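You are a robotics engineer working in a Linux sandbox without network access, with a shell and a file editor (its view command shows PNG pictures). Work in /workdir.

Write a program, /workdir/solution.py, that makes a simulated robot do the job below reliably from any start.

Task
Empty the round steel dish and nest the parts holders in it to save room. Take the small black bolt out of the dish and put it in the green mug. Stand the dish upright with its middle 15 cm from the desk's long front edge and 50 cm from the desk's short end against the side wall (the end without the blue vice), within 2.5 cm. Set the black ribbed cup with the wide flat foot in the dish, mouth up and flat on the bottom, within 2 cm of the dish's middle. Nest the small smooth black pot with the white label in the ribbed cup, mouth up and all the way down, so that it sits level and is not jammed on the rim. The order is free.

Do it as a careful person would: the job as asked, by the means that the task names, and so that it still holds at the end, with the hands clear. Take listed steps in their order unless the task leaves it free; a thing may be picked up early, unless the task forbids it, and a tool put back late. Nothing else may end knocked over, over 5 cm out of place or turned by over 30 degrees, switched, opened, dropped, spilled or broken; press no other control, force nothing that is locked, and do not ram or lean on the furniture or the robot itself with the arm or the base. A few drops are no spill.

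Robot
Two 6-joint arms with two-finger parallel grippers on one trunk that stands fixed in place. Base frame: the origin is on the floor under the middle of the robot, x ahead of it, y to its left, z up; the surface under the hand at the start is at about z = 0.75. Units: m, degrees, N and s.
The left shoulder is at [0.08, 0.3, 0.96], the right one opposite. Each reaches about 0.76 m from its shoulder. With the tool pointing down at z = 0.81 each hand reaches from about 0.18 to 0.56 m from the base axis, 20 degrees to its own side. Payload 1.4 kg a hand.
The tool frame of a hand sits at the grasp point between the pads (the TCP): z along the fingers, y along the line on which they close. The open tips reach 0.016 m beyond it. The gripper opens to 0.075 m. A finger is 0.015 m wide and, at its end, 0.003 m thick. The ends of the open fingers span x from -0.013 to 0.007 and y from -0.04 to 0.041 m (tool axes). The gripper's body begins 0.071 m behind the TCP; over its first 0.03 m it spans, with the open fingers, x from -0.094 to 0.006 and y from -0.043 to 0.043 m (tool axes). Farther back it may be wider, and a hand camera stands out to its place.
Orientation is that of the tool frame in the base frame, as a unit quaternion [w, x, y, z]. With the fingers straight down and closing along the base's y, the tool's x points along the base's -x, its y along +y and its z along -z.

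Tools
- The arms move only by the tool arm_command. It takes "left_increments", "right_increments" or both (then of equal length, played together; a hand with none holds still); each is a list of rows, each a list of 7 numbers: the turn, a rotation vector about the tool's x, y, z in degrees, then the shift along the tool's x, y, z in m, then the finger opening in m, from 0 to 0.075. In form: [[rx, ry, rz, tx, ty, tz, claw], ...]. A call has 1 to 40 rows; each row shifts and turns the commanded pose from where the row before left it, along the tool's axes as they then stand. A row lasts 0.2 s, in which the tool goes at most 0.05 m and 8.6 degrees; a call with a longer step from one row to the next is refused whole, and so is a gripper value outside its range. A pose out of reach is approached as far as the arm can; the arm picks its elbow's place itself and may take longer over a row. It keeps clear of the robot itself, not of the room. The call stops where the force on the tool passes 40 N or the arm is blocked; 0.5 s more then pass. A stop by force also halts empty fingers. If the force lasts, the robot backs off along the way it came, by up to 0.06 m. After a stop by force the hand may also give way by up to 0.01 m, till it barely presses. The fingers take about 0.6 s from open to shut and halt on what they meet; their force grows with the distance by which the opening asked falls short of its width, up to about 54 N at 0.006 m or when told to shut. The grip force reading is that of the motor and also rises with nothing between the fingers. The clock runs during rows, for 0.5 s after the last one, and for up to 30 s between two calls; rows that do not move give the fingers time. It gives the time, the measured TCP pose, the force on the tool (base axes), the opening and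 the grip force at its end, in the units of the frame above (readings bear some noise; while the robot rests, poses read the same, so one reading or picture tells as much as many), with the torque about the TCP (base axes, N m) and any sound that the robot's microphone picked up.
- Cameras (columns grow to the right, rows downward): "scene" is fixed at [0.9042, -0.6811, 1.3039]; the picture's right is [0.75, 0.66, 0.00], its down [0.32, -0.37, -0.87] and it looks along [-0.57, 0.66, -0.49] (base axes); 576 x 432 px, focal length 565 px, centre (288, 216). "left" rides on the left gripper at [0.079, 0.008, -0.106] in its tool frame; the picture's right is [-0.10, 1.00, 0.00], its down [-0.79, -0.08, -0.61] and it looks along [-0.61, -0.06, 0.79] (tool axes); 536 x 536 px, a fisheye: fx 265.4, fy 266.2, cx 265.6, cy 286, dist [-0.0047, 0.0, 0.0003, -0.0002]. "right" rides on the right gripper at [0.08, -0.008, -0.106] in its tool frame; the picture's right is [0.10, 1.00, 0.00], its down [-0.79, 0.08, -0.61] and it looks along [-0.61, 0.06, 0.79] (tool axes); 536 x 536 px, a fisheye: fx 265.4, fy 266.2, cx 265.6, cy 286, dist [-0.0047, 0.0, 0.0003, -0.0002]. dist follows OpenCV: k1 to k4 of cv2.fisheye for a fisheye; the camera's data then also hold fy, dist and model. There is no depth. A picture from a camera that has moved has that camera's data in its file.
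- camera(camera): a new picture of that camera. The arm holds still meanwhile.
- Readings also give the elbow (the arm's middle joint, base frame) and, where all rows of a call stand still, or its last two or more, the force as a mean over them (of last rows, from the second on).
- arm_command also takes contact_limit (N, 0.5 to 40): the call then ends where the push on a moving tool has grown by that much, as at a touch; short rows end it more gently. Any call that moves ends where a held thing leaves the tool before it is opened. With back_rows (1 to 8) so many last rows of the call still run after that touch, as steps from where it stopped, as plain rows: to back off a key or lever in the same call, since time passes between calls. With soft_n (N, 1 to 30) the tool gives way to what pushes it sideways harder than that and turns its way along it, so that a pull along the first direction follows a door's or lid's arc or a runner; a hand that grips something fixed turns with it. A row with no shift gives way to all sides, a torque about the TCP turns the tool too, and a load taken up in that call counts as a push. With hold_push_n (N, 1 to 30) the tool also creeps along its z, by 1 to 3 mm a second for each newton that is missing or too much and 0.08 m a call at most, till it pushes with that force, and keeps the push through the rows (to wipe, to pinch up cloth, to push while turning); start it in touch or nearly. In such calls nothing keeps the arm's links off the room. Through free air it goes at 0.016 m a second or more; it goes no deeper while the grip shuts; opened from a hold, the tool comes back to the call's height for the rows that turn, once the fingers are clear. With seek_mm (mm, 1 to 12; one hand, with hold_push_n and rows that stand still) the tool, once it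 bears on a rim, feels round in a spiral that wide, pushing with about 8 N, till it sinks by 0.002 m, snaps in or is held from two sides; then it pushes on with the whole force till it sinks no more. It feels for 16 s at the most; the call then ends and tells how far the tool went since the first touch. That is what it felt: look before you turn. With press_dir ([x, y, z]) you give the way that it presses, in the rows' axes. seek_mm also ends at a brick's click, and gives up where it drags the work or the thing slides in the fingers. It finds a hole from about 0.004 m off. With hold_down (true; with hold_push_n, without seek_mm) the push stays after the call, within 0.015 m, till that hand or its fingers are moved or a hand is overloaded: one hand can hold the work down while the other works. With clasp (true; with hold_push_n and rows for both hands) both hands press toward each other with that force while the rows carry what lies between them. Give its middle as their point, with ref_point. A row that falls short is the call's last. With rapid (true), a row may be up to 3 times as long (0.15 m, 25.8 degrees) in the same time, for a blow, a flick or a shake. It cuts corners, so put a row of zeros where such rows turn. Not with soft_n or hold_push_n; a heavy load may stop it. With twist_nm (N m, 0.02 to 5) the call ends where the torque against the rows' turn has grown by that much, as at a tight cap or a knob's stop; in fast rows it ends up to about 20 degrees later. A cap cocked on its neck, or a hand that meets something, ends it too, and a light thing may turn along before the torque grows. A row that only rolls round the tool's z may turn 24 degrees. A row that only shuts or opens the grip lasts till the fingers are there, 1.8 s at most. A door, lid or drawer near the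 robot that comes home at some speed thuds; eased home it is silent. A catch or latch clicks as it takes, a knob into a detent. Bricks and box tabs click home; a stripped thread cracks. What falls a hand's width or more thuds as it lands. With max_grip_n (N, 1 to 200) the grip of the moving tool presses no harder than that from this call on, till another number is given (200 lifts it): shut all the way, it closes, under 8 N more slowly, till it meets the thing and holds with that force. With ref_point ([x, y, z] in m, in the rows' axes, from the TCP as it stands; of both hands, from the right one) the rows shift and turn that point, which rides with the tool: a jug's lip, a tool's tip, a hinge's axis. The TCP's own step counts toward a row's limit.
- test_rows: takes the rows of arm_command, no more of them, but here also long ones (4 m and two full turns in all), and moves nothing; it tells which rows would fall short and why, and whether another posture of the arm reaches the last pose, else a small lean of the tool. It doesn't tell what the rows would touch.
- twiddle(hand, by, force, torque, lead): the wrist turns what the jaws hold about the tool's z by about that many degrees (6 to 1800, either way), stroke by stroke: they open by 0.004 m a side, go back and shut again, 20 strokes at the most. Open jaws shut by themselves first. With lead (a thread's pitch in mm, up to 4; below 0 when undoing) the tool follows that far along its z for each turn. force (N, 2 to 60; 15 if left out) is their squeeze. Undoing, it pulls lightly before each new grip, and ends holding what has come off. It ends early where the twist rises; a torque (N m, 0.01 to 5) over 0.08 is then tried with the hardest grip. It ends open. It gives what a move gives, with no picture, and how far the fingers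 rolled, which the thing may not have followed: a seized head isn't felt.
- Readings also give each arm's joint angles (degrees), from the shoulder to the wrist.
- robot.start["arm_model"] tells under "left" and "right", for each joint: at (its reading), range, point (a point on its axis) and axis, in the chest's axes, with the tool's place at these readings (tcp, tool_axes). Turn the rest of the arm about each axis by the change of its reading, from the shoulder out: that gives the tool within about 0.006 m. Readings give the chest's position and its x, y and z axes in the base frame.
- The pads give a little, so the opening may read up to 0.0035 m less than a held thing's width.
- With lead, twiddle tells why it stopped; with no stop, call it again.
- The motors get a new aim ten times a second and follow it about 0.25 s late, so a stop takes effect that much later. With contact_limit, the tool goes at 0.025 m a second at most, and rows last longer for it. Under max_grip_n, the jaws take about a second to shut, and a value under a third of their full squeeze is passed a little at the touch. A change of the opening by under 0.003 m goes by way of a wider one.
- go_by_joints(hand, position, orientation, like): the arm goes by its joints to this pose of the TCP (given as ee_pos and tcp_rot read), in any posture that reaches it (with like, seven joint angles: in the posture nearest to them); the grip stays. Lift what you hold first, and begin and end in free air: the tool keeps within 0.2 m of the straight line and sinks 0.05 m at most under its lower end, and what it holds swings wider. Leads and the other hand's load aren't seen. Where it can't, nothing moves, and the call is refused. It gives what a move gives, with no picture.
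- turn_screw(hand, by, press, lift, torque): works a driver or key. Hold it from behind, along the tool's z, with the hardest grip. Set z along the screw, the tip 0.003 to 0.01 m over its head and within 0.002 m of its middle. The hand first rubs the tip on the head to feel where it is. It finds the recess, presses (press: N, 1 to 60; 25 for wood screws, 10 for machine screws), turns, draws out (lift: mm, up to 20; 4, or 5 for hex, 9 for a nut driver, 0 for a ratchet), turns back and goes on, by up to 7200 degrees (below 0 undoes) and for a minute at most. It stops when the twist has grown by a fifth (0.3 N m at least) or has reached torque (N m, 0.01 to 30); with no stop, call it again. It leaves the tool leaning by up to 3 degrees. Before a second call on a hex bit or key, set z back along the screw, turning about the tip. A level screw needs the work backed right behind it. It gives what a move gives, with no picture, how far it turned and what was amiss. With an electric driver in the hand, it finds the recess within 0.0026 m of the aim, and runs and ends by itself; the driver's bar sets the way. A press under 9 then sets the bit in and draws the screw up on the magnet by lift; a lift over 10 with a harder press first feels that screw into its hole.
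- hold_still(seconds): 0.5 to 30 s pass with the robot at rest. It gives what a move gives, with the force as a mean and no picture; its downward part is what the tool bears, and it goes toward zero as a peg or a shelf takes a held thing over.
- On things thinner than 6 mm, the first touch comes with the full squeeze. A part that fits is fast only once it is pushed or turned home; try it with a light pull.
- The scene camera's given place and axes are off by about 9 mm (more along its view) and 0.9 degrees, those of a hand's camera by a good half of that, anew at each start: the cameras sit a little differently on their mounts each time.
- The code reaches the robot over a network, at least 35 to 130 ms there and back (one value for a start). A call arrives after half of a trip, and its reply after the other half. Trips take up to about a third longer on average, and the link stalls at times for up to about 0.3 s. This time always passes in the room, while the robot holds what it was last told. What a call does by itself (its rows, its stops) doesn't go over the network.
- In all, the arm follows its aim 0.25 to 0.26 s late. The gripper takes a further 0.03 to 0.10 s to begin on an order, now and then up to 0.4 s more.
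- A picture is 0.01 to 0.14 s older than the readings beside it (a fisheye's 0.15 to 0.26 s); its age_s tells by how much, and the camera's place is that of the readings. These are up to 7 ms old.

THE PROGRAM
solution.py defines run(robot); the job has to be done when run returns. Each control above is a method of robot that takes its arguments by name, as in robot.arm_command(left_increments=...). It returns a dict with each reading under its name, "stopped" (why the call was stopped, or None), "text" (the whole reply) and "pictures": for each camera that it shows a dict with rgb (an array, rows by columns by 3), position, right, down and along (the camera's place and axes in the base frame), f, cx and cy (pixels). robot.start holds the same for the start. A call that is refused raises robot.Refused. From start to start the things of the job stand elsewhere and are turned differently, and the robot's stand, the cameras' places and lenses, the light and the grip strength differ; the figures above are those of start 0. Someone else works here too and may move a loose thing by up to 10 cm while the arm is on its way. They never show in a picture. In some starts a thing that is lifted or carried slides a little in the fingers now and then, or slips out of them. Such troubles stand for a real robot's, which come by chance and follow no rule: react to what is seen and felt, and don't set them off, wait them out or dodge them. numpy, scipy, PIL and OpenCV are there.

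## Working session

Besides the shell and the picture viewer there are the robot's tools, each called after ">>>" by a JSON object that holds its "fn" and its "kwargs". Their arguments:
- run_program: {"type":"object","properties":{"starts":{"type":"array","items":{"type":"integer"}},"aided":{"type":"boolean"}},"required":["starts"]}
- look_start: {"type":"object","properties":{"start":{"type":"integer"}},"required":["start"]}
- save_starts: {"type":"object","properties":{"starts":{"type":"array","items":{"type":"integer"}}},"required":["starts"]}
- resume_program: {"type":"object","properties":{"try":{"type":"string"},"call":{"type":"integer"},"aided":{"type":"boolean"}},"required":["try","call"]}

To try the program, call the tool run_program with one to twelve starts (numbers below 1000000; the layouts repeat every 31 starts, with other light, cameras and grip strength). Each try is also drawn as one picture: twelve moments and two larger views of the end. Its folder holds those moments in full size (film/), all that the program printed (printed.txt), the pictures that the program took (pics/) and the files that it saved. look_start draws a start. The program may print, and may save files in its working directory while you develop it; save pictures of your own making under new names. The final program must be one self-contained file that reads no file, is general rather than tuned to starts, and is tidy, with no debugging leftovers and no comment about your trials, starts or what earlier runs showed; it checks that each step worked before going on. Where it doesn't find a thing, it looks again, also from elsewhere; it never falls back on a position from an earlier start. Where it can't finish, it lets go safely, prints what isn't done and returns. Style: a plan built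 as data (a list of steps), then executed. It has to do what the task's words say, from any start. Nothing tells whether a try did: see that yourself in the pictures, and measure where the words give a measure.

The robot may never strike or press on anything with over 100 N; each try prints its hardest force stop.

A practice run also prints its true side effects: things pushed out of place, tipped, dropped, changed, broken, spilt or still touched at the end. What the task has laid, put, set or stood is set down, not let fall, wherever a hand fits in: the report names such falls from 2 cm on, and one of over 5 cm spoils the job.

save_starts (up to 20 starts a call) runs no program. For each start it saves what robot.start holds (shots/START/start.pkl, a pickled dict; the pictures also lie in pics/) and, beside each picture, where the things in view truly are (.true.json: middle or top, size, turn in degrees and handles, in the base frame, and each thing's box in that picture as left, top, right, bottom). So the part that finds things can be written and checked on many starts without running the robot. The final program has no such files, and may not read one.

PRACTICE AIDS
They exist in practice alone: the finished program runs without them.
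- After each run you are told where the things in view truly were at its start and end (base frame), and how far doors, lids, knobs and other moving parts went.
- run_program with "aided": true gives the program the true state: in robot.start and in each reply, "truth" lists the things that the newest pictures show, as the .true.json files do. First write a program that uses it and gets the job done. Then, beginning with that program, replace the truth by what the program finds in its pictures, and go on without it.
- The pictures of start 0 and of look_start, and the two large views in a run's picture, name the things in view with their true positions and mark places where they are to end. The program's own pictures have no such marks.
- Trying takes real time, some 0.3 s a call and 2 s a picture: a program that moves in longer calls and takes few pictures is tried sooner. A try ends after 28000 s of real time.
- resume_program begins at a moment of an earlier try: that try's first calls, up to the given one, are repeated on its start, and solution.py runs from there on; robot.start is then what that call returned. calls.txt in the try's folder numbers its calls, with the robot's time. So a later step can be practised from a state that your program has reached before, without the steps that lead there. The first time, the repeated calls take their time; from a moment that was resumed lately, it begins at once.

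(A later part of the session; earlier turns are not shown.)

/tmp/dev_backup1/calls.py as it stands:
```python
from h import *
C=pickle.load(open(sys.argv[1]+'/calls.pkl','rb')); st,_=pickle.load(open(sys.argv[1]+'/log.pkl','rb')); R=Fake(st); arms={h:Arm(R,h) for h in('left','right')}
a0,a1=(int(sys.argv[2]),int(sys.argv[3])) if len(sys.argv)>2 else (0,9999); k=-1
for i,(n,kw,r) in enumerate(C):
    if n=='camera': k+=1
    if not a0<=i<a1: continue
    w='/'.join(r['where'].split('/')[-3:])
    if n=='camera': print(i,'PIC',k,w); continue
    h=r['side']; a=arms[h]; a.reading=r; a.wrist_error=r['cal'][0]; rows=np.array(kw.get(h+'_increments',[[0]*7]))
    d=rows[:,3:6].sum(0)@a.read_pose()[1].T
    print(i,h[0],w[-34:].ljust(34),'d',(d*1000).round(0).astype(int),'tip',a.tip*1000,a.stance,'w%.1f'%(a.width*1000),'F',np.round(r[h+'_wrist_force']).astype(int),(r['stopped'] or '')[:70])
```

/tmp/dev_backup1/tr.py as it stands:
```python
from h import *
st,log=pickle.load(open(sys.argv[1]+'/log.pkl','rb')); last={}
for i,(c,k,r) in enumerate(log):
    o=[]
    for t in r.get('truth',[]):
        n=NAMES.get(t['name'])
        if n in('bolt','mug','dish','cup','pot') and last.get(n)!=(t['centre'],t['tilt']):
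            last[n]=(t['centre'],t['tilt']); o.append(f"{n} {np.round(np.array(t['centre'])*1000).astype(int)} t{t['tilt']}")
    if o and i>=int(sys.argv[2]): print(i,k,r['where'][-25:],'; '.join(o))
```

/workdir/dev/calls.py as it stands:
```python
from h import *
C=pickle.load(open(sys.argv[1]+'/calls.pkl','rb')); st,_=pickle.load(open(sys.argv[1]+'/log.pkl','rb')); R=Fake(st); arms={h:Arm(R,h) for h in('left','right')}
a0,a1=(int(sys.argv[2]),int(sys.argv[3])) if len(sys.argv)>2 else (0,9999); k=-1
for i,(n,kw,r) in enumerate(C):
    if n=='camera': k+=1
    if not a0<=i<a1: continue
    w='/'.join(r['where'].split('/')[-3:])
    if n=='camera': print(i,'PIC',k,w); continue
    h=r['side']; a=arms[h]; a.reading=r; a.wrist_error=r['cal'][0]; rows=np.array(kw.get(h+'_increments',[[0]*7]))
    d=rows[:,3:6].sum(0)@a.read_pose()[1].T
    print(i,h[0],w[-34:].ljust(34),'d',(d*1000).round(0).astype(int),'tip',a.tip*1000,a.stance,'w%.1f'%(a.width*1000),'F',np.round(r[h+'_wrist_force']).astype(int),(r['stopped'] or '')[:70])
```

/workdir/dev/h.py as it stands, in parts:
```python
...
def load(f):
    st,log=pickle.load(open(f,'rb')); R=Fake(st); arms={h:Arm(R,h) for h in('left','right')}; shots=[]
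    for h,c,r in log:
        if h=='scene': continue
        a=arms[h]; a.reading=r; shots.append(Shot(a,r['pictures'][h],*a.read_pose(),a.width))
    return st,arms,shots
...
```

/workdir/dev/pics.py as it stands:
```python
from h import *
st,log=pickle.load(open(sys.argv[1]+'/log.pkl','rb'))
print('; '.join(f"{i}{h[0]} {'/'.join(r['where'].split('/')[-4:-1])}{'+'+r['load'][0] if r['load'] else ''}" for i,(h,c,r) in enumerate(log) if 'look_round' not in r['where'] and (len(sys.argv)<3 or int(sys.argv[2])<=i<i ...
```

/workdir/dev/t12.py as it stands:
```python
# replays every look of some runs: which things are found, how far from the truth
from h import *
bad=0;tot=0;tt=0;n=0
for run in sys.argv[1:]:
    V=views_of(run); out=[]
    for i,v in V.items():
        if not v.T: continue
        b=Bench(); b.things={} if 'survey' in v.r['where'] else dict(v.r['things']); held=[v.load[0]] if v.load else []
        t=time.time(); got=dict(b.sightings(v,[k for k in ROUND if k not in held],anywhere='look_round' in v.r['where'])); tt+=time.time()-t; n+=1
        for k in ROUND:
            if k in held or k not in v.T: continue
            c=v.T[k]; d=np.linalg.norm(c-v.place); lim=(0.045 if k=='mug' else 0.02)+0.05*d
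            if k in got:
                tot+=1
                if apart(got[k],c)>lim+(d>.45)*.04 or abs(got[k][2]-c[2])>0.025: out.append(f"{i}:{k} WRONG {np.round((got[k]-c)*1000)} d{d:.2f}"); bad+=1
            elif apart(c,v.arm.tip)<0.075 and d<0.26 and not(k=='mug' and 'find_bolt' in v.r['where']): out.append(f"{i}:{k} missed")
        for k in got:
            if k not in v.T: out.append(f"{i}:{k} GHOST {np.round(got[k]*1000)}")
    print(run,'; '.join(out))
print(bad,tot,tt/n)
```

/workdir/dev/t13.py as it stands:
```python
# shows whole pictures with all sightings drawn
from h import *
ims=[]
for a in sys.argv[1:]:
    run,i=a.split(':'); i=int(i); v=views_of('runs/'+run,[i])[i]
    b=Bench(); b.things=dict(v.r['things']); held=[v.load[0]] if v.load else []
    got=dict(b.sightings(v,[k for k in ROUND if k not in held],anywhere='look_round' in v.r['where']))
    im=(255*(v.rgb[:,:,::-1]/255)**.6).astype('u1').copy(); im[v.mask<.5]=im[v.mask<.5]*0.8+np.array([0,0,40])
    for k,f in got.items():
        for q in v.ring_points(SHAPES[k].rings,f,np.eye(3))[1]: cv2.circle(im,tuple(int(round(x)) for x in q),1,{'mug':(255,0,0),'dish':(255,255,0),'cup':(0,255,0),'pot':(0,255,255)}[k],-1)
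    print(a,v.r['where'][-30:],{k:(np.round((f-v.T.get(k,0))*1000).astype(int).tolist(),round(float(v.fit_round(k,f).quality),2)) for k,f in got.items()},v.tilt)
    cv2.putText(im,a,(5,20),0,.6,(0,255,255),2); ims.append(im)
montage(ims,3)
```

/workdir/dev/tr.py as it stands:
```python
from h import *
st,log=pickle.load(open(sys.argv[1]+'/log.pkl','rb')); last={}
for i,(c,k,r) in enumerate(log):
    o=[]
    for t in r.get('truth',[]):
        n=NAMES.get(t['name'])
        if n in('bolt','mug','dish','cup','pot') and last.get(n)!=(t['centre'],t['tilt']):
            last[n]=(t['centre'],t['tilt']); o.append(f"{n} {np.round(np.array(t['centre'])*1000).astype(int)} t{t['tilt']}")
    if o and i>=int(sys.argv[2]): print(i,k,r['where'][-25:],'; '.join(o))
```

>>> {"fn": "run_program", "kwargs": {"starts": [3,4,5,12,13,14], "aided": true}}

```text
start 3: the program ran to its end; ended at 242 s after 235 calls; force stops 0; side effects: none; picture: runs/017_start3/film.png
truly, at the start (base frame, m): short five-millimetre bolt middle [0.56, -0.041, 0.767], turned -90.0 degrees; mug middle [0.476, -0.192, 0.797], turned 126.0 degrees; steel parts dish middle [0.56, -0.03, 0.771], turned -90.0 degrees; desk front strip top [0.545, -0.5, 0.75], turned -90.0 degrees; ribbed end cap middle [0.599, 0.308, 0.762], turned -113.0 degrees; small black pot middle [0.476, 0.397, 0.767], turned 121.0 degrees; medium eight-millimetre bolt middle [0.708, 0.273, 0.755], turned -80.0 degrees; cross screwdriver middle [0.715, -0.45, 0.765], turned -82.0 degrees; long eight-millimetre bolt middle [0.701, 0.563, 0.755], turned -100.0 degrees; yellow bolt middle [0.715, -0.59, 0.768], turned -78.0 degrees; yellow nut middle [0.715, -0.59, 0.764], turned -78.0 degrees
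truly, at the end (base frame, m): mug middle [0.476, -0.192, 0.797], turned 126.0 degrees; steel parts dish middle [0.566, 0.15, 0.771], turned -69.0 degrees; desk front strip top [0.545, -0.5, 0.75], turned -90.0 degrees; ribbed end cap middle [0.578, 0.142, 0.776], turned -135.0 degrees; small black pot middle [0.578, 0.142, 0.788], turned 91.0 degrees
truly, parts that move: controller power button slides from 0 (shut) to 2 (open) mm: -0 at the start, -0 to -0 on the way, -0 at the end
bolt in dish 52
bolt right 3.0 [100.  15. -15.] [10. 20.  0.]
bolt in dish 58
bolt in dish 50
bolt in mug 45
dish left 0.4 [ 10.  20. -22.] [ 30.  20. -22.]
set dish [ 1. -0. -9.]
cup left 0.6 [ 0. 25.  0.] [-20.  25.   0.]
gauge [-2. -0.  0.]
gauge [ 1. -0. -1.]
set cup [ 3. -1. -0.]
pot left 0.2 [10. 25.  0.] [-20.  25.   0.]
gauge [0. 0. 1.]
gauge [ 0. -0.  0.]
rim [ 3. -1.  5.]
set pot [10. -2.  4.]
All done.

start 4: the program ran to its end; ended at 375 s after 347 calls; force stops 0; side effects: none; picture: runs/017_start4/film.png
truly, at the start (base frame, m): short five-millimetre bolt middle [0.261, -0.39, 0.767], turned -135.0 degrees; mug middle [0.038, -0.511, 0.797], turned 95.0 degrees; steel parts dish middle [0.269, -0.382, 0.771], turned -135.0 degrees; ribbed end cap middle [0.651, -0.089, 0.762], turned 102.0 degrees; small black pot middle [0.535, -0.028, 0.767], turned 178.0 degrees; controller power button middle [0.416, -0.472, 0.768], slid to -0.0 (shut 0.0, open 0.002); medium eight-millimetre bolt middle [0.587, -0.273, 0.755], turned -125.0 degrees; vented controller lid middle [0.415, -0.517, 0.784], turned -106.0 degrees; black controller box middle [0.422, -0.52, 0.766], turned -114.0 degrees; long six-millimetre bolt middle [0.607, -0.448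, 0.754], turned 65.0 degrees; black controller box cord middle [0.668, -0.417, 0.764]; short six-millimetre bolt middle [0.63, -0.486, 0.754], turned 15.0 degrees; controller plug middle [0.826, -0.402, 0.88], turned -135.0 degrees
truly, at the end (base frame, m): mug middle [0.038, -0.511, 0.797], turned 95.0 degrees; steel parts dish middle [0.399, -0.264, 0.771], turned -114.0 degrees; ribbed end cap middle [0.399, -0.263, 0.776], turned 93.0 degrees; small black pot middle [0.399, -0.263, 0.791], turned 159.0 degrees; vented controller lid middle [0.415, -0.517, 0.784], turned -106.0 degrees; black controller box middle [0.422, -0.52, 0.766], turned -114.0 degrees; medium eight-millimetre bolt middle [0.587, -0.273, 0.755], turned -125.0 degrees
truly, parts that move: controller power button slides from 0 (shut) to 2 (open) mm: -0 at the start, -0 to -0 on the way, -0 at the end
Setback while trying to survey the desk: the cup was not seen
bolt in dish 29
bolt right 0.5 [50.  0.  0.] [-160.   20.    0.]
bolt in dish 41
bolt in dish 32
bolt in mug 36
dish right 0.1 [-30.  15. -22.] [  0.  15. -22.]
Setback while trying to stand the dish on its spot: the right arm was stopped: stopped in row 8 (right hand): the held thing left the tool; the commanded pose is now the measured one
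dish right 0.0 [ 0. 15. 22.] [10. 15. 22.]
set dish [-1.  1.  0.]
cup right 2.7 [20. 40.  0.] [10. 40.  0.]
gauge [-2. -0.  1.]
gauge [0. 0. 0.]
set cup [ 7. -1.  0.]
pot right 0.4 [30. 30.  0.] [10. 30.  0.]
gauge [-2. -1.  4.]
gauge [ 1.  0. -0.]
rim [ 7. -0. 12.]
set pot [16.  2.  4.]
cup right 1.5 [ 0. 15.  0.] [ 0. 15.  0.]
gauge [ 0.  0. -6.]
gauge [ 0. -0. -0.]
set cup [ 0.  1. -2.]
All done.

start 5: the program ran to its end; ended at 252 s after 231 calls; force stops 0; side effects: none; picture: runs/017_start5/film.png
truly, at the start (base frame, m): short five-millimetre bolt middle [0.51, -0.141, 0.767], turned -90.0 degrees; mug middle [0.47, -0.382, 0.797], turned 67.0 degrees; steel parts dish middle [0.51, -0.13, 0.771], turned -90.0 degrees; desk front strip top [0.495, -0.6, 0.75], turned -90.0 degrees; ribbed end cap middle [0.613, 0.328, 0.762], turned -47.0 degrees; small black pot middle [0.481, 0.228, 0.767], turned -56.0 degrees; medium eight-millimetre bolt middle [0.658, 0.173, 0.755], turned -80.0 degrees; long eight-millimetre bolt middle [0.651, 0.463, 0.755], turned -100.0 degrees; short eight-millimetre bolt middle [0.716, 0.449, 0.755], turned -60.0 degrees; vented controller lid middle [0.709, -0.122, 0.784], turned -61.0 degrees; cross screwdriver middle [0.665, -0.55, 0.765], turned -82.0 degrees; black controller box middle [0.716, -0.119, 0.766], turned -69.0 degrees; chalk stub middle [0.769, 0.488, 0.755], turned -66.0 degrees
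truly, at the end (base frame, m): mug middle [0.47, -0.382, 0.797], turned 67.0 degrees; steel parts dish middle [0.518, 0.045, 0.771], turned -81.0 degrees; desk front strip top [0.495, -0.6, 0.75], turned -90.0 degrees; ribbed end cap middle [0.524, 0.041, 0.776], turned -75.0 degrees; small black pot middle [0.524, 0.041, 0.785], turned -75.0 degrees
truly, parts that move: controller power button slides from 0 (shut) to 2 (open) mm: -0 at the start, -0 to -0 on the way, -0 at the end
bolt in dish 49
bolt right 0.2 [90.  5. -5.] [-10.  20.   0.]
bolt in dish 30
bolt in dish 26
bolt in mug 40
dish right 0.3 [ 0. 20. 22.] [10. 20. 22.]
set dish [ 1.  2. -3.]
cup left 0.7 [ 0. 30.  0.] [-30.  30.   0.]
gauge [-0. -0.  1.]
gauge [ 0. -0. -0.]
set cup [ 4. -2.  1.]
pot left 0.4 [-10.  30.   0.] [-30.  30.   0.]
gauge [ 0. -0.  1.]
gauge [ 1. -1. -1.]
rim [ 4. -2. 16.]
rim [ 2. -2.  0.]
set pot [ 2. -2.  0.]
All done.

start 12: the program ran to its end; ended at 229 s after 228 calls; force stops 0; side effects: none; picture: runs/017_start12/film.png
truly, at the start (base frame, m): short five-millimetre bolt middle [0.51, -0.091, 0.767], turned -90.0 degrees; mug middle [0.542, -0.41, 0.797], turned -129.0 degrees; steel parts dish middle [0.51, -0.08, 0.771], turned -90.0 degrees; desk front strip top [0.495, -0.55, 0.75], turned -90.0 degrees; ribbed end cap middle [0.5, 0.225, 0.762], turned 6.0 degrees; small black pot middle [0.451, 0.322, 0.767], turned -148.0 degrees; medium eight-millimetre bolt middle [0.658, 0.223, 0.755], turned -80.0 degrees; cross screwdriver middle [0.665, -0.5, 0.765], turned -82.0 degrees; long eight-millimetre bolt middle [0.651, 0.513, 0.755], turned -100.0 degrees; short eight-millimetre bolt middle [0.716, 0.499, 0.755], turned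 -60.0 degrees; vented controller lid middle [0.709, -0.072, 0.784], turned -61.0 degrees; black controller box middle [0.716, -0.069, 0.766], turned -69.0 degrees; yellow bolt middle [0.665, -0.64, 0.768], turned -78.0 degrees; yellow nut middle [0.665, -0.64, 0.764], turned -78.0 degrees
truly, at the end (base frame, m): mug middle [0.541, -0.409, 0.797], turned -129.0 degrees; steel parts dish middle [0.52, 0.104, 0.771], turned -72.0 degrees; desk front strip top [0.495, -0.55, 0.75], turned -90.0 degrees; ribbed end cap middle [0.52, 0.104, 0.776], turned -2.0 degrees; small black pot middle [0.52, 0.104, 0.787], turned -179.0 degrees
truly, parts that move: controller power button slides from 0 (shut) to 2 (open) mm: -0 at the start, -0 to -0 on the way, -0 at the end
bolt in dish 58
bolt right 0.5 [90. 15. -5.] [-10.  20.   0.]
bolt in dish 37
bolt in dish 36
bolt in mug 46
dish left 0.3 [-80.  15.  22.] [-60.  15.  22.]
set dish [0. 0. 4.]
cup left 0.8 [-70.  25.   0.] [-80.  25.   0.]
gauge [ 1. -2.  2.]
gauge [ 1. -1. -1.]
set cup [ 2. -1. -1.]
pot left 0.1 [ 0. 20.  0.] [-30.  20.   0.]
gauge [0. 0. 0.]
gauge [ 1. -0. -0.]
rim [ 2. -1.  2.]
set pot [ 2. -1.  2.]
All done.

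start 13: the program ran to its end; ended at 256 s after 237 calls; force stops 0; side effects: none; picture: runs/017_start13/film.png
truly, at the start (base frame, m): short five-millimetre bolt middle [0.51, -0.091, 0.767], turned -90.0 degrees; mug middle [0.457, -0.239, 0.797], turned -78.0 degrees; steel parts dish middle [0.51, -0.08, 0.771], turned -90.0 degrees; desk front strip top [0.495, -0.55, 0.75], turned -90.0 degrees; ribbed end cap middle [0.557, 0.397, 0.762], turned 68.0 degrees; small black pot middle [0.449, 0.271, 0.767], turned -156.0 degrees; medium eight-millimetre bolt middle [0.658, 0.223, 0.755], turned -80.0 degrees; cross screwdriver middle [0.665, -0.5, 0.765], turned -82.0 degrees; long eight-millimetre bolt middle [0.651, 0.513, 0.755], turned -100.0 degrees; vented controller lid middle [0.709, -0.072, 0.784], turned -61.0 degrees; short eight-millimetre bolt middle [0.716, 0.499, 0.755], turned -60.0 degrees; black controller box middle [0.716, -0.069, 0.766], turned -69.0 degrees
truly, at the end (base frame, m): mug middle [0.457, -0.238, 0.797], turned -78.0 degrees; steel parts dish middle [0.518, 0.094, 0.771], turned -78.0 degrees; desk front strip top [0.495, -0.55, 0.75], turned -90.0 degrees; ribbed end cap middle [0.521, 0.092, 0.776], turned 29.0 degrees; small black pot middle [0.521, 0.092, 0.785], turned -176.0 degrees
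truly, parts that move: controller power button slides from 0 (shut) to 2 (open) mm: -0 at the start, -0 to -0 on the way, -0 at the end
bolt in dish 72
bolt right 1.4 [110.   5. -10.] [10. 20.  0.]
bolt in dish 57
bolt in dish 44
bolt in mug 40
dish left 0.3 [  0.  20. -22.] [ 10.  20. -22.]
set dish [ 0. -2. -1.]
cup left 0.2 [10. 20.  0.] [-20.  20.   0.]
Setback while trying to set the ribbed cup in the dish: the cup is not where it was
cup left 0.2 [20. 20.  0.] [-20.  20.   0.]
gauge [-0. -0.  0.]
gauge [ 0. -0. -1.]
set cup [ 1. -1.  1.]
pot left 0.1 [ 0. 20.  0.] [-20.  20.   0.]
gauge [-3.  0.  1.]
gauge [ 1. -0. -0.]
rim [ 1. -1. -0.]
set pot [ 1. -1. -0.]
All done.

start 14: the program ran to its end; ended at 473 s after 470 calls; force stops 0; side effects: none; picture: runs/017_start14/film.png
truly, at the start (base frame, m): short five-millimetre bolt middle [0.51, -0.091, 0.767], turned -90.0 degrees; mug middle [0.502, -0.409, 0.797], turned -62.0 degrees; steel parts dish middle [0.51, -0.08, 0.771], turned -90.0 degrees; desk front strip top [0.495, -0.55, 0.75], turned -90.0 degrees; ribbed end cap middle [0.498, 0.394, 0.762], turned 46.0 degrees; small black pot middle [0.397, 0.266, 0.767], turned 0.0 degrees; medium eight-millimetre bolt middle [0.658, 0.223, 0.755], turned -80.0 degrees; cross screwdriver middle [0.665, -0.5, 0.765], turned -82.0 degrees; long eight-millimetre bolt middle [0.651, 0.513, 0.755], turned -100.0 degrees; short eight-millimetre bolt middle [0.716, 0.499, 0.755], turned -60.0 degrees; vented controller lid middle [0.709, -0.072, 0.784], turned -61.0 degrees; black controller box middle [0.716, -0.069, 0.766], turned -69.0 degrees; yellow bolt middle [0.665, -0.64, 0.768], turned -78.0 degrees; yellow nut middle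 [0.665, -0.64, 0.764], turned -78.0 degrees
truly, at the end (base frame, m): mug middle [0.502, -0.409, 0.797], turned -62.0 degrees; steel parts dish middle [0.515, 0.1, 0.771], turned -109.0 degrees; desk front strip top [0.495, -0.55, 0.75], turned -90.0 degrees; ribbed end cap middle [0.526, 0.096, 0.776], turned -13.0 degrees; small black pot middle [0.526, 0.096, 0.789], turned -19.0 degrees
truly, parts that move: controller power button slides from 0 (shut) to 2 (open) mm: -0 at the start, -0 to -0 on the way, -0 at the end
bolt in dish 50
bolt right 0.5 [90. 10. -5.] [-10.  20.   0.]
bolt in dish 30
bolt in dish 27
bolt in mug 51
dish left 0.3 [-80.  20.  22.] [-60.  20.  22.]
set dish [ 0. -1. -1.]
cup left 0.2 [10. 20.  0.] [-30.  20.   0.]
gauge [-1. -0.  0.]
set cup [ 2. -2. -2.]
cup left 0.1 [-20.  20.   0.] [-40.  20.   0.]
gauge [ 1. -1.  2.]
Setback while trying to clear the dish's spot: the cup did not come to stand where it should
cup left 0.1 [-20.  20.   0.] [ 0. 20.  0.]
set cup [ 2. -1. 11.]
dish left 0.1 [-10.  20. -22.] [-20.  20. -22.]
Setback while trying to stand the dish on its spot: the fingers landed on something before they were round the dish
dish left 0.1 [-10.  20.  22.] [-30.  20.  22.]
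set dish [0. 1. 1.]
cup left 4.7 [60. 30.  0.] [40. 30.  0.]
gauge [-1. -2.  0.]
gauge [ 0.  0. -0.]
set cup [1. 1. 1.]
pot left 0.1 [ 0. 20.  0.] [-20.  20.   0.]
gauge [ 0. -0. -1.]
gauge [ 0.  0. -0.]
rim [ 4. -2.  5.]
set pot [ 8. -3.  4.]
All done.
```

```bash
cd /workdir && python3 dev/pics.py runs/017_start14 14 60; python3 dev/tr.py runs/017_start14 14; python3 - <<'EOF'
import pickle,numpy as np
st,log=pickle.load(open('runs/017_start14/log.pkl','rb')); last=None
for i,(h,c,r) in enumerate(log):
    d=np.round(r['things'].get('dish',np.zeros(3))*1000).astype(int).tolist()
    if d!=last: print(i,d,end='; ')
    last=d
EOF
python3 dev/t12.py runs/017_start14
```

```text
14l take/approach/sight; 15l take/approach/sight; 16l play/set_down/sight; 17l take/approach/sight; 18l take/approach/sight; 19l bring/play/take+cup; 20l play/set_down/sight; 21l take/approach/sight; 22l take/approach/sight; 23l clear_spot/play/take+cup; 24l play/set_down/sight; 32l take/approach/sight; 33l take/approach/sight; 41l take/approach/sight; 42l take/approach/sight; 43l play/set_down/sight; 44l take/approach/sight; 45l take/approach/sight; 46l bring/play/take+cup; 47l set_down/approach/sight+cup; 48l play/set_down/sight; 49l take/approach/sight; 50l take/approach/sight; 51l bring/play/take+pot; 52l set_down/approach/sight+pot; 53l play/set_down/sight; 54l attempt/inspect; 55r attempt/inspect
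16 130 /play/set_down/sight/look dish [516  97 771] t0
19 150 empt/bring/play/take/look cup [498 395 779] t0
20 172 /play/set_down/sight/look cup [518  94 776] t0
23 193 clear_spot/play/take/look cup [518  92 794] t1
24 226 /play/set_down/sight/look dish [509 225 771] t0; cup [518 249 776] t0
34 277 ttempt/recover/look_round cup [522 243 776] t0
43 368 /play/set_down/sight/look dish [515 100 771] t0; cup [533 111 776] t0
46 389 empt/bring/play/take/look cup [533 110 794] t0
47 393 _down/approach/sight/look cup [516 100 827] t0
48 414 /play/set_down/sight/look cup [517 100 776] t0
51 432 empt/bring/play/take/look pot [395 266 784] t1
52 435 _down/approach/sight/look pot [519 103 840] t0
53 464 /play/set_down/sight/look cup [526  96 776] t0; pot [526  96 789] t1
0 [0, 0, 0]; 7 [510, -76, 749]; 8 [509, -77, 750]; 15 [512, -82, 751]; 16 [519, 98, 750]; 17 [518, 95, 750]; 19 [635, 147, 757]; 20 [780, 134, 757]; 24 [699, 36, 741]; 32 [507, 228, 750]; 33 [510, 221, 744]; 34 [510, 220, 744]; 42 [512, 223, 752]; 43 [519, 100, 752]; 44 [518, 98, 753]; 48 [517, 99, 751]; 49 [518, 101, 752]; 54 [518, 98, 749]; runs/017_start14 18:dish WRONG [119.  50.   7.] d0.33; 19:dish WRONG [264.  37.   7.] d0.33; 20:dish missed; 21:dish missed; 22:dish missed; 23:dish WRONG [137. -51.   1.] d0.16; 24:dish WRONG [ 190. -183.  -12.] d0.19
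4 111 0.8974089281899589
```

```bash
cd /workdir && python3 dev/t13.py 017_start14:18 017_start14:19 017_start14:20 017_start14:23 017_start14:24 017_start14:33; python3 dev/calls.py runs/017_start14 186 215
```

```text
017_start14:18 /play/take/approach/sight/look {'cup': ([0, -1, -4], 0.86), 'dish': ([119, 50, 7], 0.49)} {'bolt': 60, 'mug': 0, 'dish': 0, 'strip': None, 'cup': 0, 'pot': 0}
017_start14:19 attempt/bring/play/take/look {'dish': ([264, 37, 7], 0.59)} {'bolt': 60, 'mug': 0, 'dish': 0, 'strip': None, 'cup': 0, 'pot': 0}
017_start14:20 bring/play/set_down/sight/look {'mug': ([-11, 40, 3], 0.67), 'cup': ([2, -1, -2], 0.68)} {'bolt': 60, 'mug': 0, 'dish': 0, 'strip': None, 'cup': 0, 'pot': 0, 'box': 0}
017_start14:23 empt/clear_spot/play/take/look {'dish': ([137, -51, 1], 0.58)} {'bolt': 60, 'mug': 0, 'dish': 0, 'strip': None, 'cup': 1, 'pot': 0, 'box': 0}
017_start14:24 hands/play/set_down/sight/look {'cup': ([1, -1, -3], 0.76), 'dish': ([190, -183, -12], 0.5), 'pot': ([4, -1, -7], 0.8)} {'bolt': 60, 'mug': 0, 'dish': 0, 'strip': None, 'cup': 0, 'pot': 0, 'box': 0}
017_start14:33 /play/take/approach/sight/look {'dish': ([1, -5, -6], 0.7), 'cup': ([1, -4, -7], 0.62), 'pot': ([0, -4, -6], 0.62)} {'bolt': 60, 'mug': 0, 'dish': 0, 'strip': None, 'cup': 0, 'pot': 0, 'box': 0}
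186 l play/take/creep                    d [  0  -1 -10] tip [515.2  92.9 781.3] [-20.   20.2  -0.1] w75.1 F [ 3 -2  1] 
187 l play/take/creep                    d [  0   1 -10] tip [512.4  95.4 767.1] [-20.1  18.9   0. ] w75.1 F [-1  0  1] 
188 l play/take/grip                     d [0 0 0] tip [513.7  93.2 767.2] [-20.3  19.4  -0.1] w57.3 F [-3  2  1] 
189 l play/take/creep                    d [ 0  0 10] tip [513.4  93.3 767.5] [-20.2  19.3  -0.1] w57.3 F [-2  0  0] 
190 l play/take/creep                    d [ 0  0 10] tip [511.2  94.7 772.9] [-19.9  19.1  -0.1] w57.3 F [ 3  0 -2] 
191 l play/take/creep                    d [ 2 -1 10] tip [511.7  93.6 782.9] [-20.   19.8   0.3] w57.3 F [-4  2 -1] 
192 l play/take/creep                    d [2 0 3] tip [513.   93.1 785.5] [-20.1  20.1   0.2] w57.3 F [-3  1 -2] 
193 PIC 23 play/take/look
194 l play/set_down/travel               d [-110  -94  -10] tip [437.5 -10.  790.5] [-38.2  21.5   2.1] w57.3 F [3 1 1] 
195 l set_down/travel/settle             d [-17  -7 -10] tip [423.5 -19.5 783.7] [-40.2  21.4   0.5] w57.3 F [2 1 1] 
196 l set_down/travel/settle             d [-3  2 -4] tip [421.1 -18.2 783.5] [-40.3  20.7   0.5] w57.3 F [-4  8  1] 
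197 l set_down/touch_down/creep          d [ -1   1 -10] tip [418.7 -19.4 779.2] [-40.   20.1  -0.4] w57.3 F [0 3 2] 
198 l set_down/touch_down/creep          d [  1   2 -10] tip [420.3 -21.7 778.3] [-40.2  20.6  -0.6] w57.3 F [-6  7  6] 
199 l set_down/touch_down/creep          d [  0   4 -10] tip [420.7 -21.9 777.9] [-40.1  20.7  -0.6] w57.3 F [-2  4  9] 
200 l set_down/touch_down/creep          d [  0   4 -10] tip [421.3 -21.6 777.4] [-40.1  20.9  -0.5] w57.3 F [ 2  0 13] 
201 l set_down/touch_down/creep          d [  0 -15  15] tip [421.6 -23.1 778.1] [-40.2  21.1  -0.8] w57.3 F [2 2 9] 
202 l recover/let_go/creep               d [ 0  0 10] tip [421.8 -23.1 778.5] [-40.   21.2  -0.7] w57.3 F [1 1 4] 
203 l recover/let_go/creep               d [ 0  0 10] tip [421.8 -22.9 778.9] [-40.1  21.2  -0.8] w57.3 F [2 2 1] 
204 l recover/let_go/creep               d [ 0  0 10] tip [420.4 -21.7 783.8] [-40.   20.2  -0.8] w57.3 F [ 0  2 -1] 
205 l recover/let_go/creep               d [ 1 -1 10] tip [420.1 -21.7 787.6] [-40.1  20.   -0.9] w57.3 F [ 2  0 -1] 
206 l recover/let_go/creep               d [ -2   3 -12] tip [419.4 -21.9 786.8] [-39.9  20.   -1.1] w57.3 F [1 3 2] 
207 l play/set_down/travel               d [ -5 289 -18] tip [500.1 227.  769.4] [-2.  17.2 -3.1] w57.3 F [ 4 -3  1] 
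208 l set_down/travel/settle             d [ 8 21 12] tip [502.8 253.6 771.2] [ 0.6 18.2  0.8] w57.3 F [ 1 -2 -1] 
209 l set_down/travel/settle             d [ 6 -5  9] tip [509.1 254.7 779.7] [ 0.4 20.   1.3] w57.3 F [ 0  0 -1] 
210 l set_down/travel/settle             d [ 1 -5  0] tip [509.8 252.9 780. ] [ 0.3 20.3  1. ] w57.3 F [-2  1 -1] 
211 l set_down/touch_down/creep          d [  0  -4 -10] tip [512.1 250.4 780.1] [-0.  20.6 -0. ] w57.3 F [0 0 0] 
212 l set_down/touch_down/creep          d [ -2  -1 -10] tip [513.2 248.9 772.8] [-0.2 20.8 -0.1] w57.3 F [0 0 2] 
213 l set_down/touch_down/creep          d [-3  0 -5] tip [511.2 247.4 768.3] [ 0.2 20.3 -0.2] w57.3 F [-1  1  1] 
214 l set_down/touch_down/creep          d [-1  1 -5] tip [511.5 248.  766.2] [ 0.3 20.5 -0.2] w57.3 F [ 0 -1  3] 
```

View /workdir/dev/m1.png

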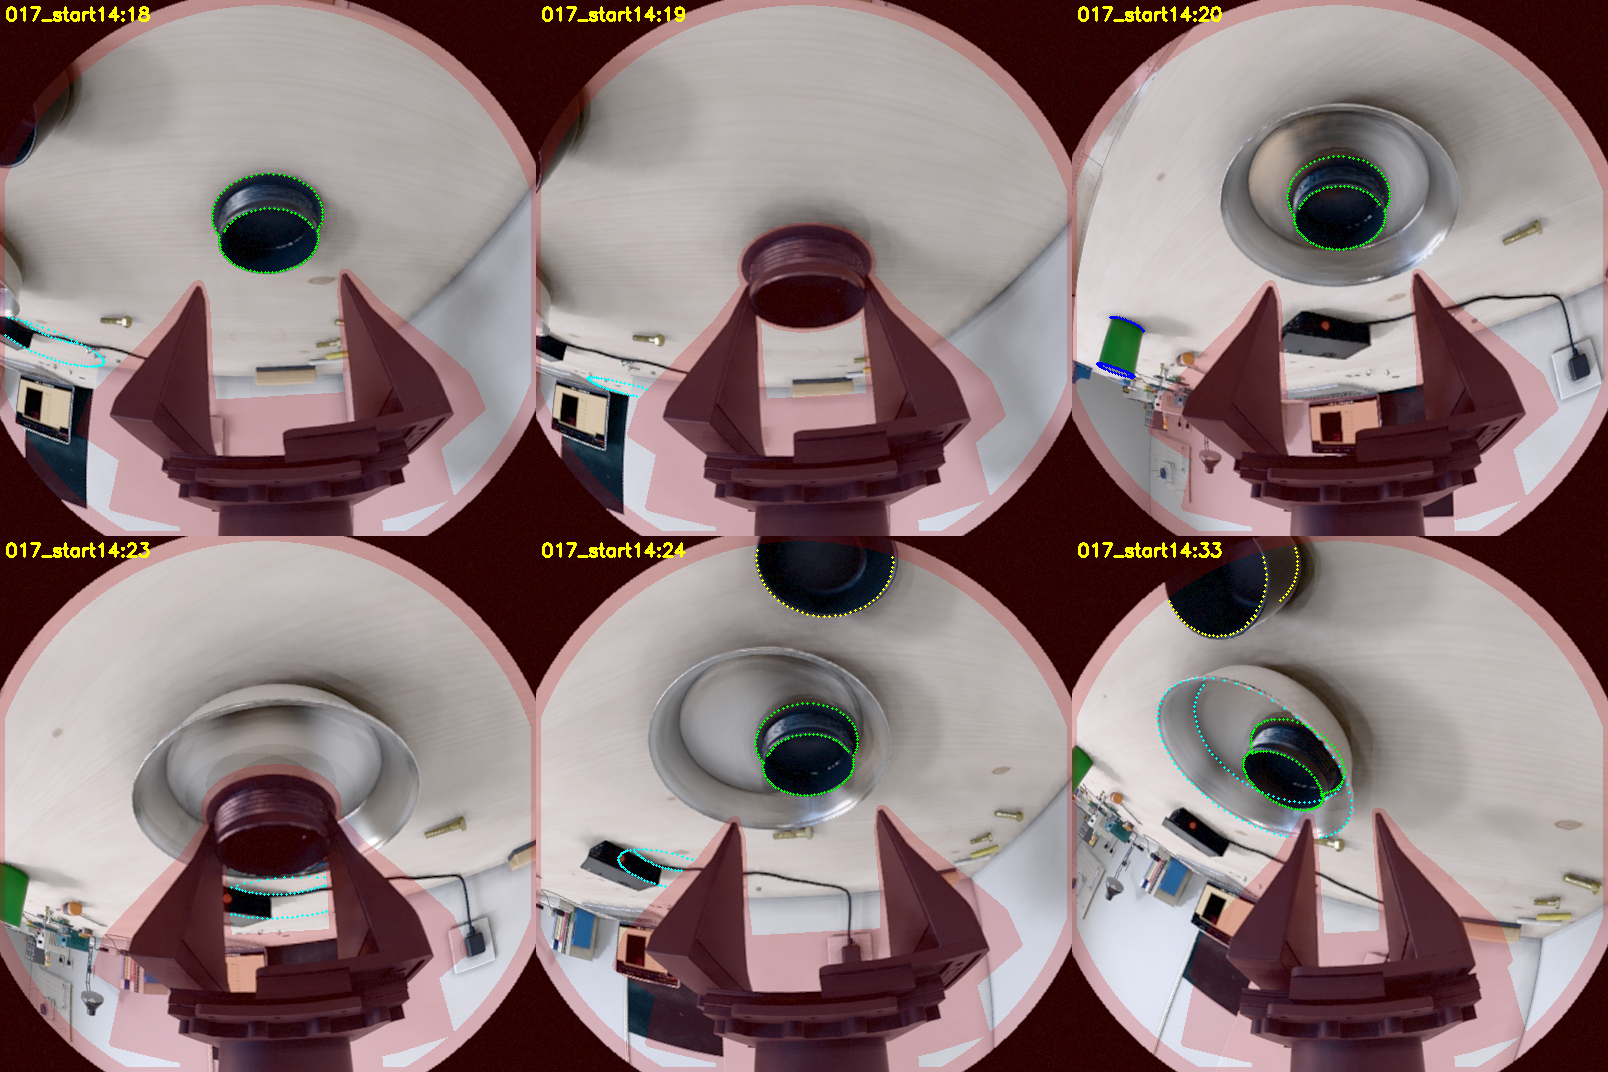

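```bash
cd /workdir && for r in 4 3 5; do python3 dev/calls.py runs/017_start$r | grep feel_into | cut -c1-4,40-130; echo; done; python3 dev/tr.py runs/017_start4 20 | head -20
```

```text
275   d [ 0 -1 -6] tip [ 412.4 -267.9  829.3] [10.2 30.6 -0.2] w54.6 F [2 0 1] 
276   d [-1  0 -6] tip [ 411.  -268.   823.6] [10.1 29.9  0. ] w54.6 F [-4  0  2] 
277   d [ 0  0 -6] tip [ 413.4 -267.9  819.7] [10.  30.  -0.2] w54.6 F [0 0 4] 
278   d [-3 -1 -6] tip [ 409.7 -268.1  812.8] [10.  29.8 -0.2] w54.6 F [0 0 2] 
279   d [ 1  0 -5] tip [ 411.3 -268.6  807.8] [10.  29.9 -0.2] w54.6 F [0 2 2] 
280   d [-1  0 -4] tip [ 410.9 -268.5  804.2] [10.  29.9 -0.2] w54.6 F [-1  0  3] 
281   d [ 0  0 -4] tip [ 410.2 -269.3  798.5] [ 9.9 29.3 -0.3] w54.6 F [2 1 0] 
282   d [ 1  1 -4] tip [ 414.4 -269.4  797.8] [10.2 30.5 -0.5] w54.6 F [4 1 3] 
283   d [-3  1 -4] tip [ 415.8 -268.6  797.1] [10.4 31.1 -0.6] w54.6 F [1 0 5] 
284   d [-5  0 -4] tip [ 416.  -269.1  796.8] [ 9.9 31.1 -0.5] w54.6 F [-3  0  9] 
285   d [-5  1 -4] tip [ 415.7 -267.9  797. ] [10.1 31.1 -0.5] w54.6 F [-3 -1  8] 
286   d [17 -1 11] tip [ 417.5 -268.5  794.7] [10.5 30.9 -1.6] w54.6 F [-1  0  2] 
287   d [ 0  0 -8] tip [ 417.1 -269.3  787.4] [10.3 29.7 -1. ] w54.6 F [-4  0  2] 
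288   d [ 0  1 -8] tip [ 423.5 -268.6  786.7] [10.4 30.7 -0.4] w54.6 F [-4  1  9] 
289   d [-6  0 -8] tip [ 424.4 -268.6  786. ] [ 9.8 31.2 -0.2] w54.6 F [-7  0 13] 
290   d [-7  0 -8] tip [ 424.7 -267.1  785.7] [10.  31.6 -0.3] w54.6 F [-2  0 16] 
291   d [19  1 19] tip [ 426.9 -266.4  786.5] [10.2 31.7 -0.5] w54.6 F [-6  0  6] 

200   d [-2 -1 -6] tip [565.7 149.2 828.9] [-20.1  25.1  -0.1] w54.7 F [1 0 0] 
201   d [ 0 -1 -6] tip [564.5 148.5 820. ] [-20.   24.4  -0.1] w54.7 F [-10   3  -1] 
202   d [ 1  0 -6] tip [568.  147.  816.7] [-20.   25.4   0.2] w54.7 F [3 0 1] 
203   d [-2  1 -6] tip [564.1 148.2 808.5] [-20.   24.6   0.1] w54.7 F [-6  2 -1] 
204   d [ 2  0 -4] tip [567.2 146.9 807. ] [-20.   25.4  -0.1] w54.7 F [ 8 -2  1] 
205   d [-1  1 -2] tip [564.1 149.1 801.6] [-20.2  24.6  -0.2] w54.7 F [-10   3   0] 
206   d [ 2 -1 -4] tip [566.9 147.1 800.1] [-20.2  25.3  -0. ] w54.7 F [ 4 -2  0] 
207   d [-1  1 -4] tip [566.5 147.4 796.9] [-20.   25.3  -0.1] w54.7 F [-1  0  2] 
208   d [ 0  1 -4] tip [565.4 149.  791.8] [-20.   24.7  -0.2] w54.7 F [-6  1  1] 
209   d [ 1 -1 -4] tip [566.9 147.5 789.4] [-20.1  25.2  -0.1] w54.7 F [ 0 -1  1] 
210   d [-1  1 -4] tip [567.  147.7 786.8] [-20.1  25.3  -0.2] w54.7 F [0 0 2] 
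211   d [-1  0 -4] tip [567.  148.  785.1] [-20.   25.3  -0.1] w54.7 F [ 1 -1  2] 
212   d [-1  0 -4] tip [567.  147.8 784.7] [-20.   25.2  -0.1] w54.7 F [-2  1  4] 
213   d [-1  0 -4] tip [567.8 148.  784.6] [-20.   25.5  -0.1] w54.7 F [ 2 -1  3] 
214   d [ 5 -1 10] tip [568.6 147.4 784.5] [-20.   25.6  -0.3] w54.7 F [-5  1  2] 
215   d [ 0  0 -8] tip [570.5 146.6 784.1] [-20.   25.8  -0.2] w54.7 F [-7  2  4] 
216   d [-2  1 -8] tip [572.6 146.4 783.7] [-20.   26.   -0.2] w54.7 F [-6  2  5] 
217   d [-4  1 -8] tip [573.3 146.6 782.7] [-19.9  26.1  -0.3] w54.7 F [-10   3   8] 
218   d [10 -2 19] tip [576.2 146.  783.8] [-20.   26.8  -0.7] w54.7 F [ 1 -1  2] 

199   d [-3  1 -6] tip [518.7  31.4 847.3] [-30.1  30.1   0.1] w54.9 F [ 2 -2  0] 
200   d [-2  1 -6] tip [517.6  32.  843.4] [-30.1  30.   -0. ] w54.9 F [ 5 -2  1] 
201   d [-1  1 -6] tip [515.9  32.6 838. ] [-30.   30.    0.2] w54.9 F [0 0 1] 
202   d [ 1  0 -6] tip [517.3  32.5 832.7] [-30.1  30.    0.1] w54.9 F [0 0 2] 
203   d [ 0  0 -6] tip [516.8  32.4 825.8] [-30.1  30.    0.1] w54.9 F [ 1 -1  2] 
204   d [ 0  0 -4] tip [516.5  32.9 822.7] [-29.6  30.2   0.2] w54.9 F [0 0 3] 
205   d [ 0  0 -4] tip [515.7  32.9 816.6] [-29.7  29.7   0.2] w54.9 F [-5  2  1] 
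206   d [ 1  0 -4] tip [519.2  31.4 816.8] [-30.   30.6   0.1] w54.9 F [0 1 2] 
207   d [-2  1 -4] tip [519.5  32.  815.8] [-29.9  30.6   0.2] w54.9 F [-5  3  2] 
208   d [-2  1 -4] tip [519.5  31.5 815.8] [-30.   30.7   0.1] w54.9 F [-1  1  5] 
209   d [ 7 -3  8] tip [521.3  30.3 816.4] [-30.   31.2   0.4] w54.9 F [-4  2  3] 
210   d [-4  2 -4] tip [521.3  30.6 816.2] [-29.9  31.1   0.4] w54.9 F [-2  1  2] 
211   d [-4  2 -4] tip [514.1  35.2 806.9] [-29.9  29.2   0.2] w54.9 F [-9  5  0] 
212   d [ 3 -2 -4] tip [515.   33.5 801.8] [-29.9  29.3   0.3] w54.9 F [-4  3  2] 
213   d [ 2 -1 -4] tip [518.2  32.3 800.6] [-29.9  30.3   0.2] w54.9 F [-4  2  2] 
214   d [-1  0 -4] tip [519.2  32.  800.4] [-29.9  30.6   0.1] w54.9 F [-1  0  4] 
215   d [-2  1 -4] tip [519.4  32.3 800. ] [-29.9  30.6   0.2] w54.9 F [0 0 4] 
216   d [-2  0 -4] tip [518.4  30.6 799.9] [-30.   30.6   0.2] w54.9 F [0 1 5] 
217   d [ 7 -3 11] tip [519.1  30.6 800.7] [-30.   30.8   0.4] w54.9 F [-6  3  1] 

23 134 ttempt/recover/look_round dish [ 353 -318  771] t0
32 208 /play/set_down/sight/look dish [ 399 -264  771] t0
35 229 empt/bring/play/take/look cup [653 -89 783] t1
36 231 _down/approach/sight/look cup [ 403 -264  838] t1
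37 251 /play/set_down/sight/look cup [ 409 -266  776] t0
40 270 empt/bring/play/take/look pot [533 -29 784] t0
41 274 _down/approach/sight/look pot [ 410 -267  834] t1
42 299 /play/set_down/sight/look cup [ 426 -266  776] t0; pot [ 426 -266  790] t1
45 317 empt/bring/play/take/look cup [ 425 -266  794] t0; pot [ 425 -266  808] t1
46 321 _down/approach/sight/look cup [ 405 -266  829] t0; pot [ 405 -266  844] t1
47 341 /play/set_down/sight/look cup [ 399 -263  776] t0; pot [ 399 -263  791] t1
```

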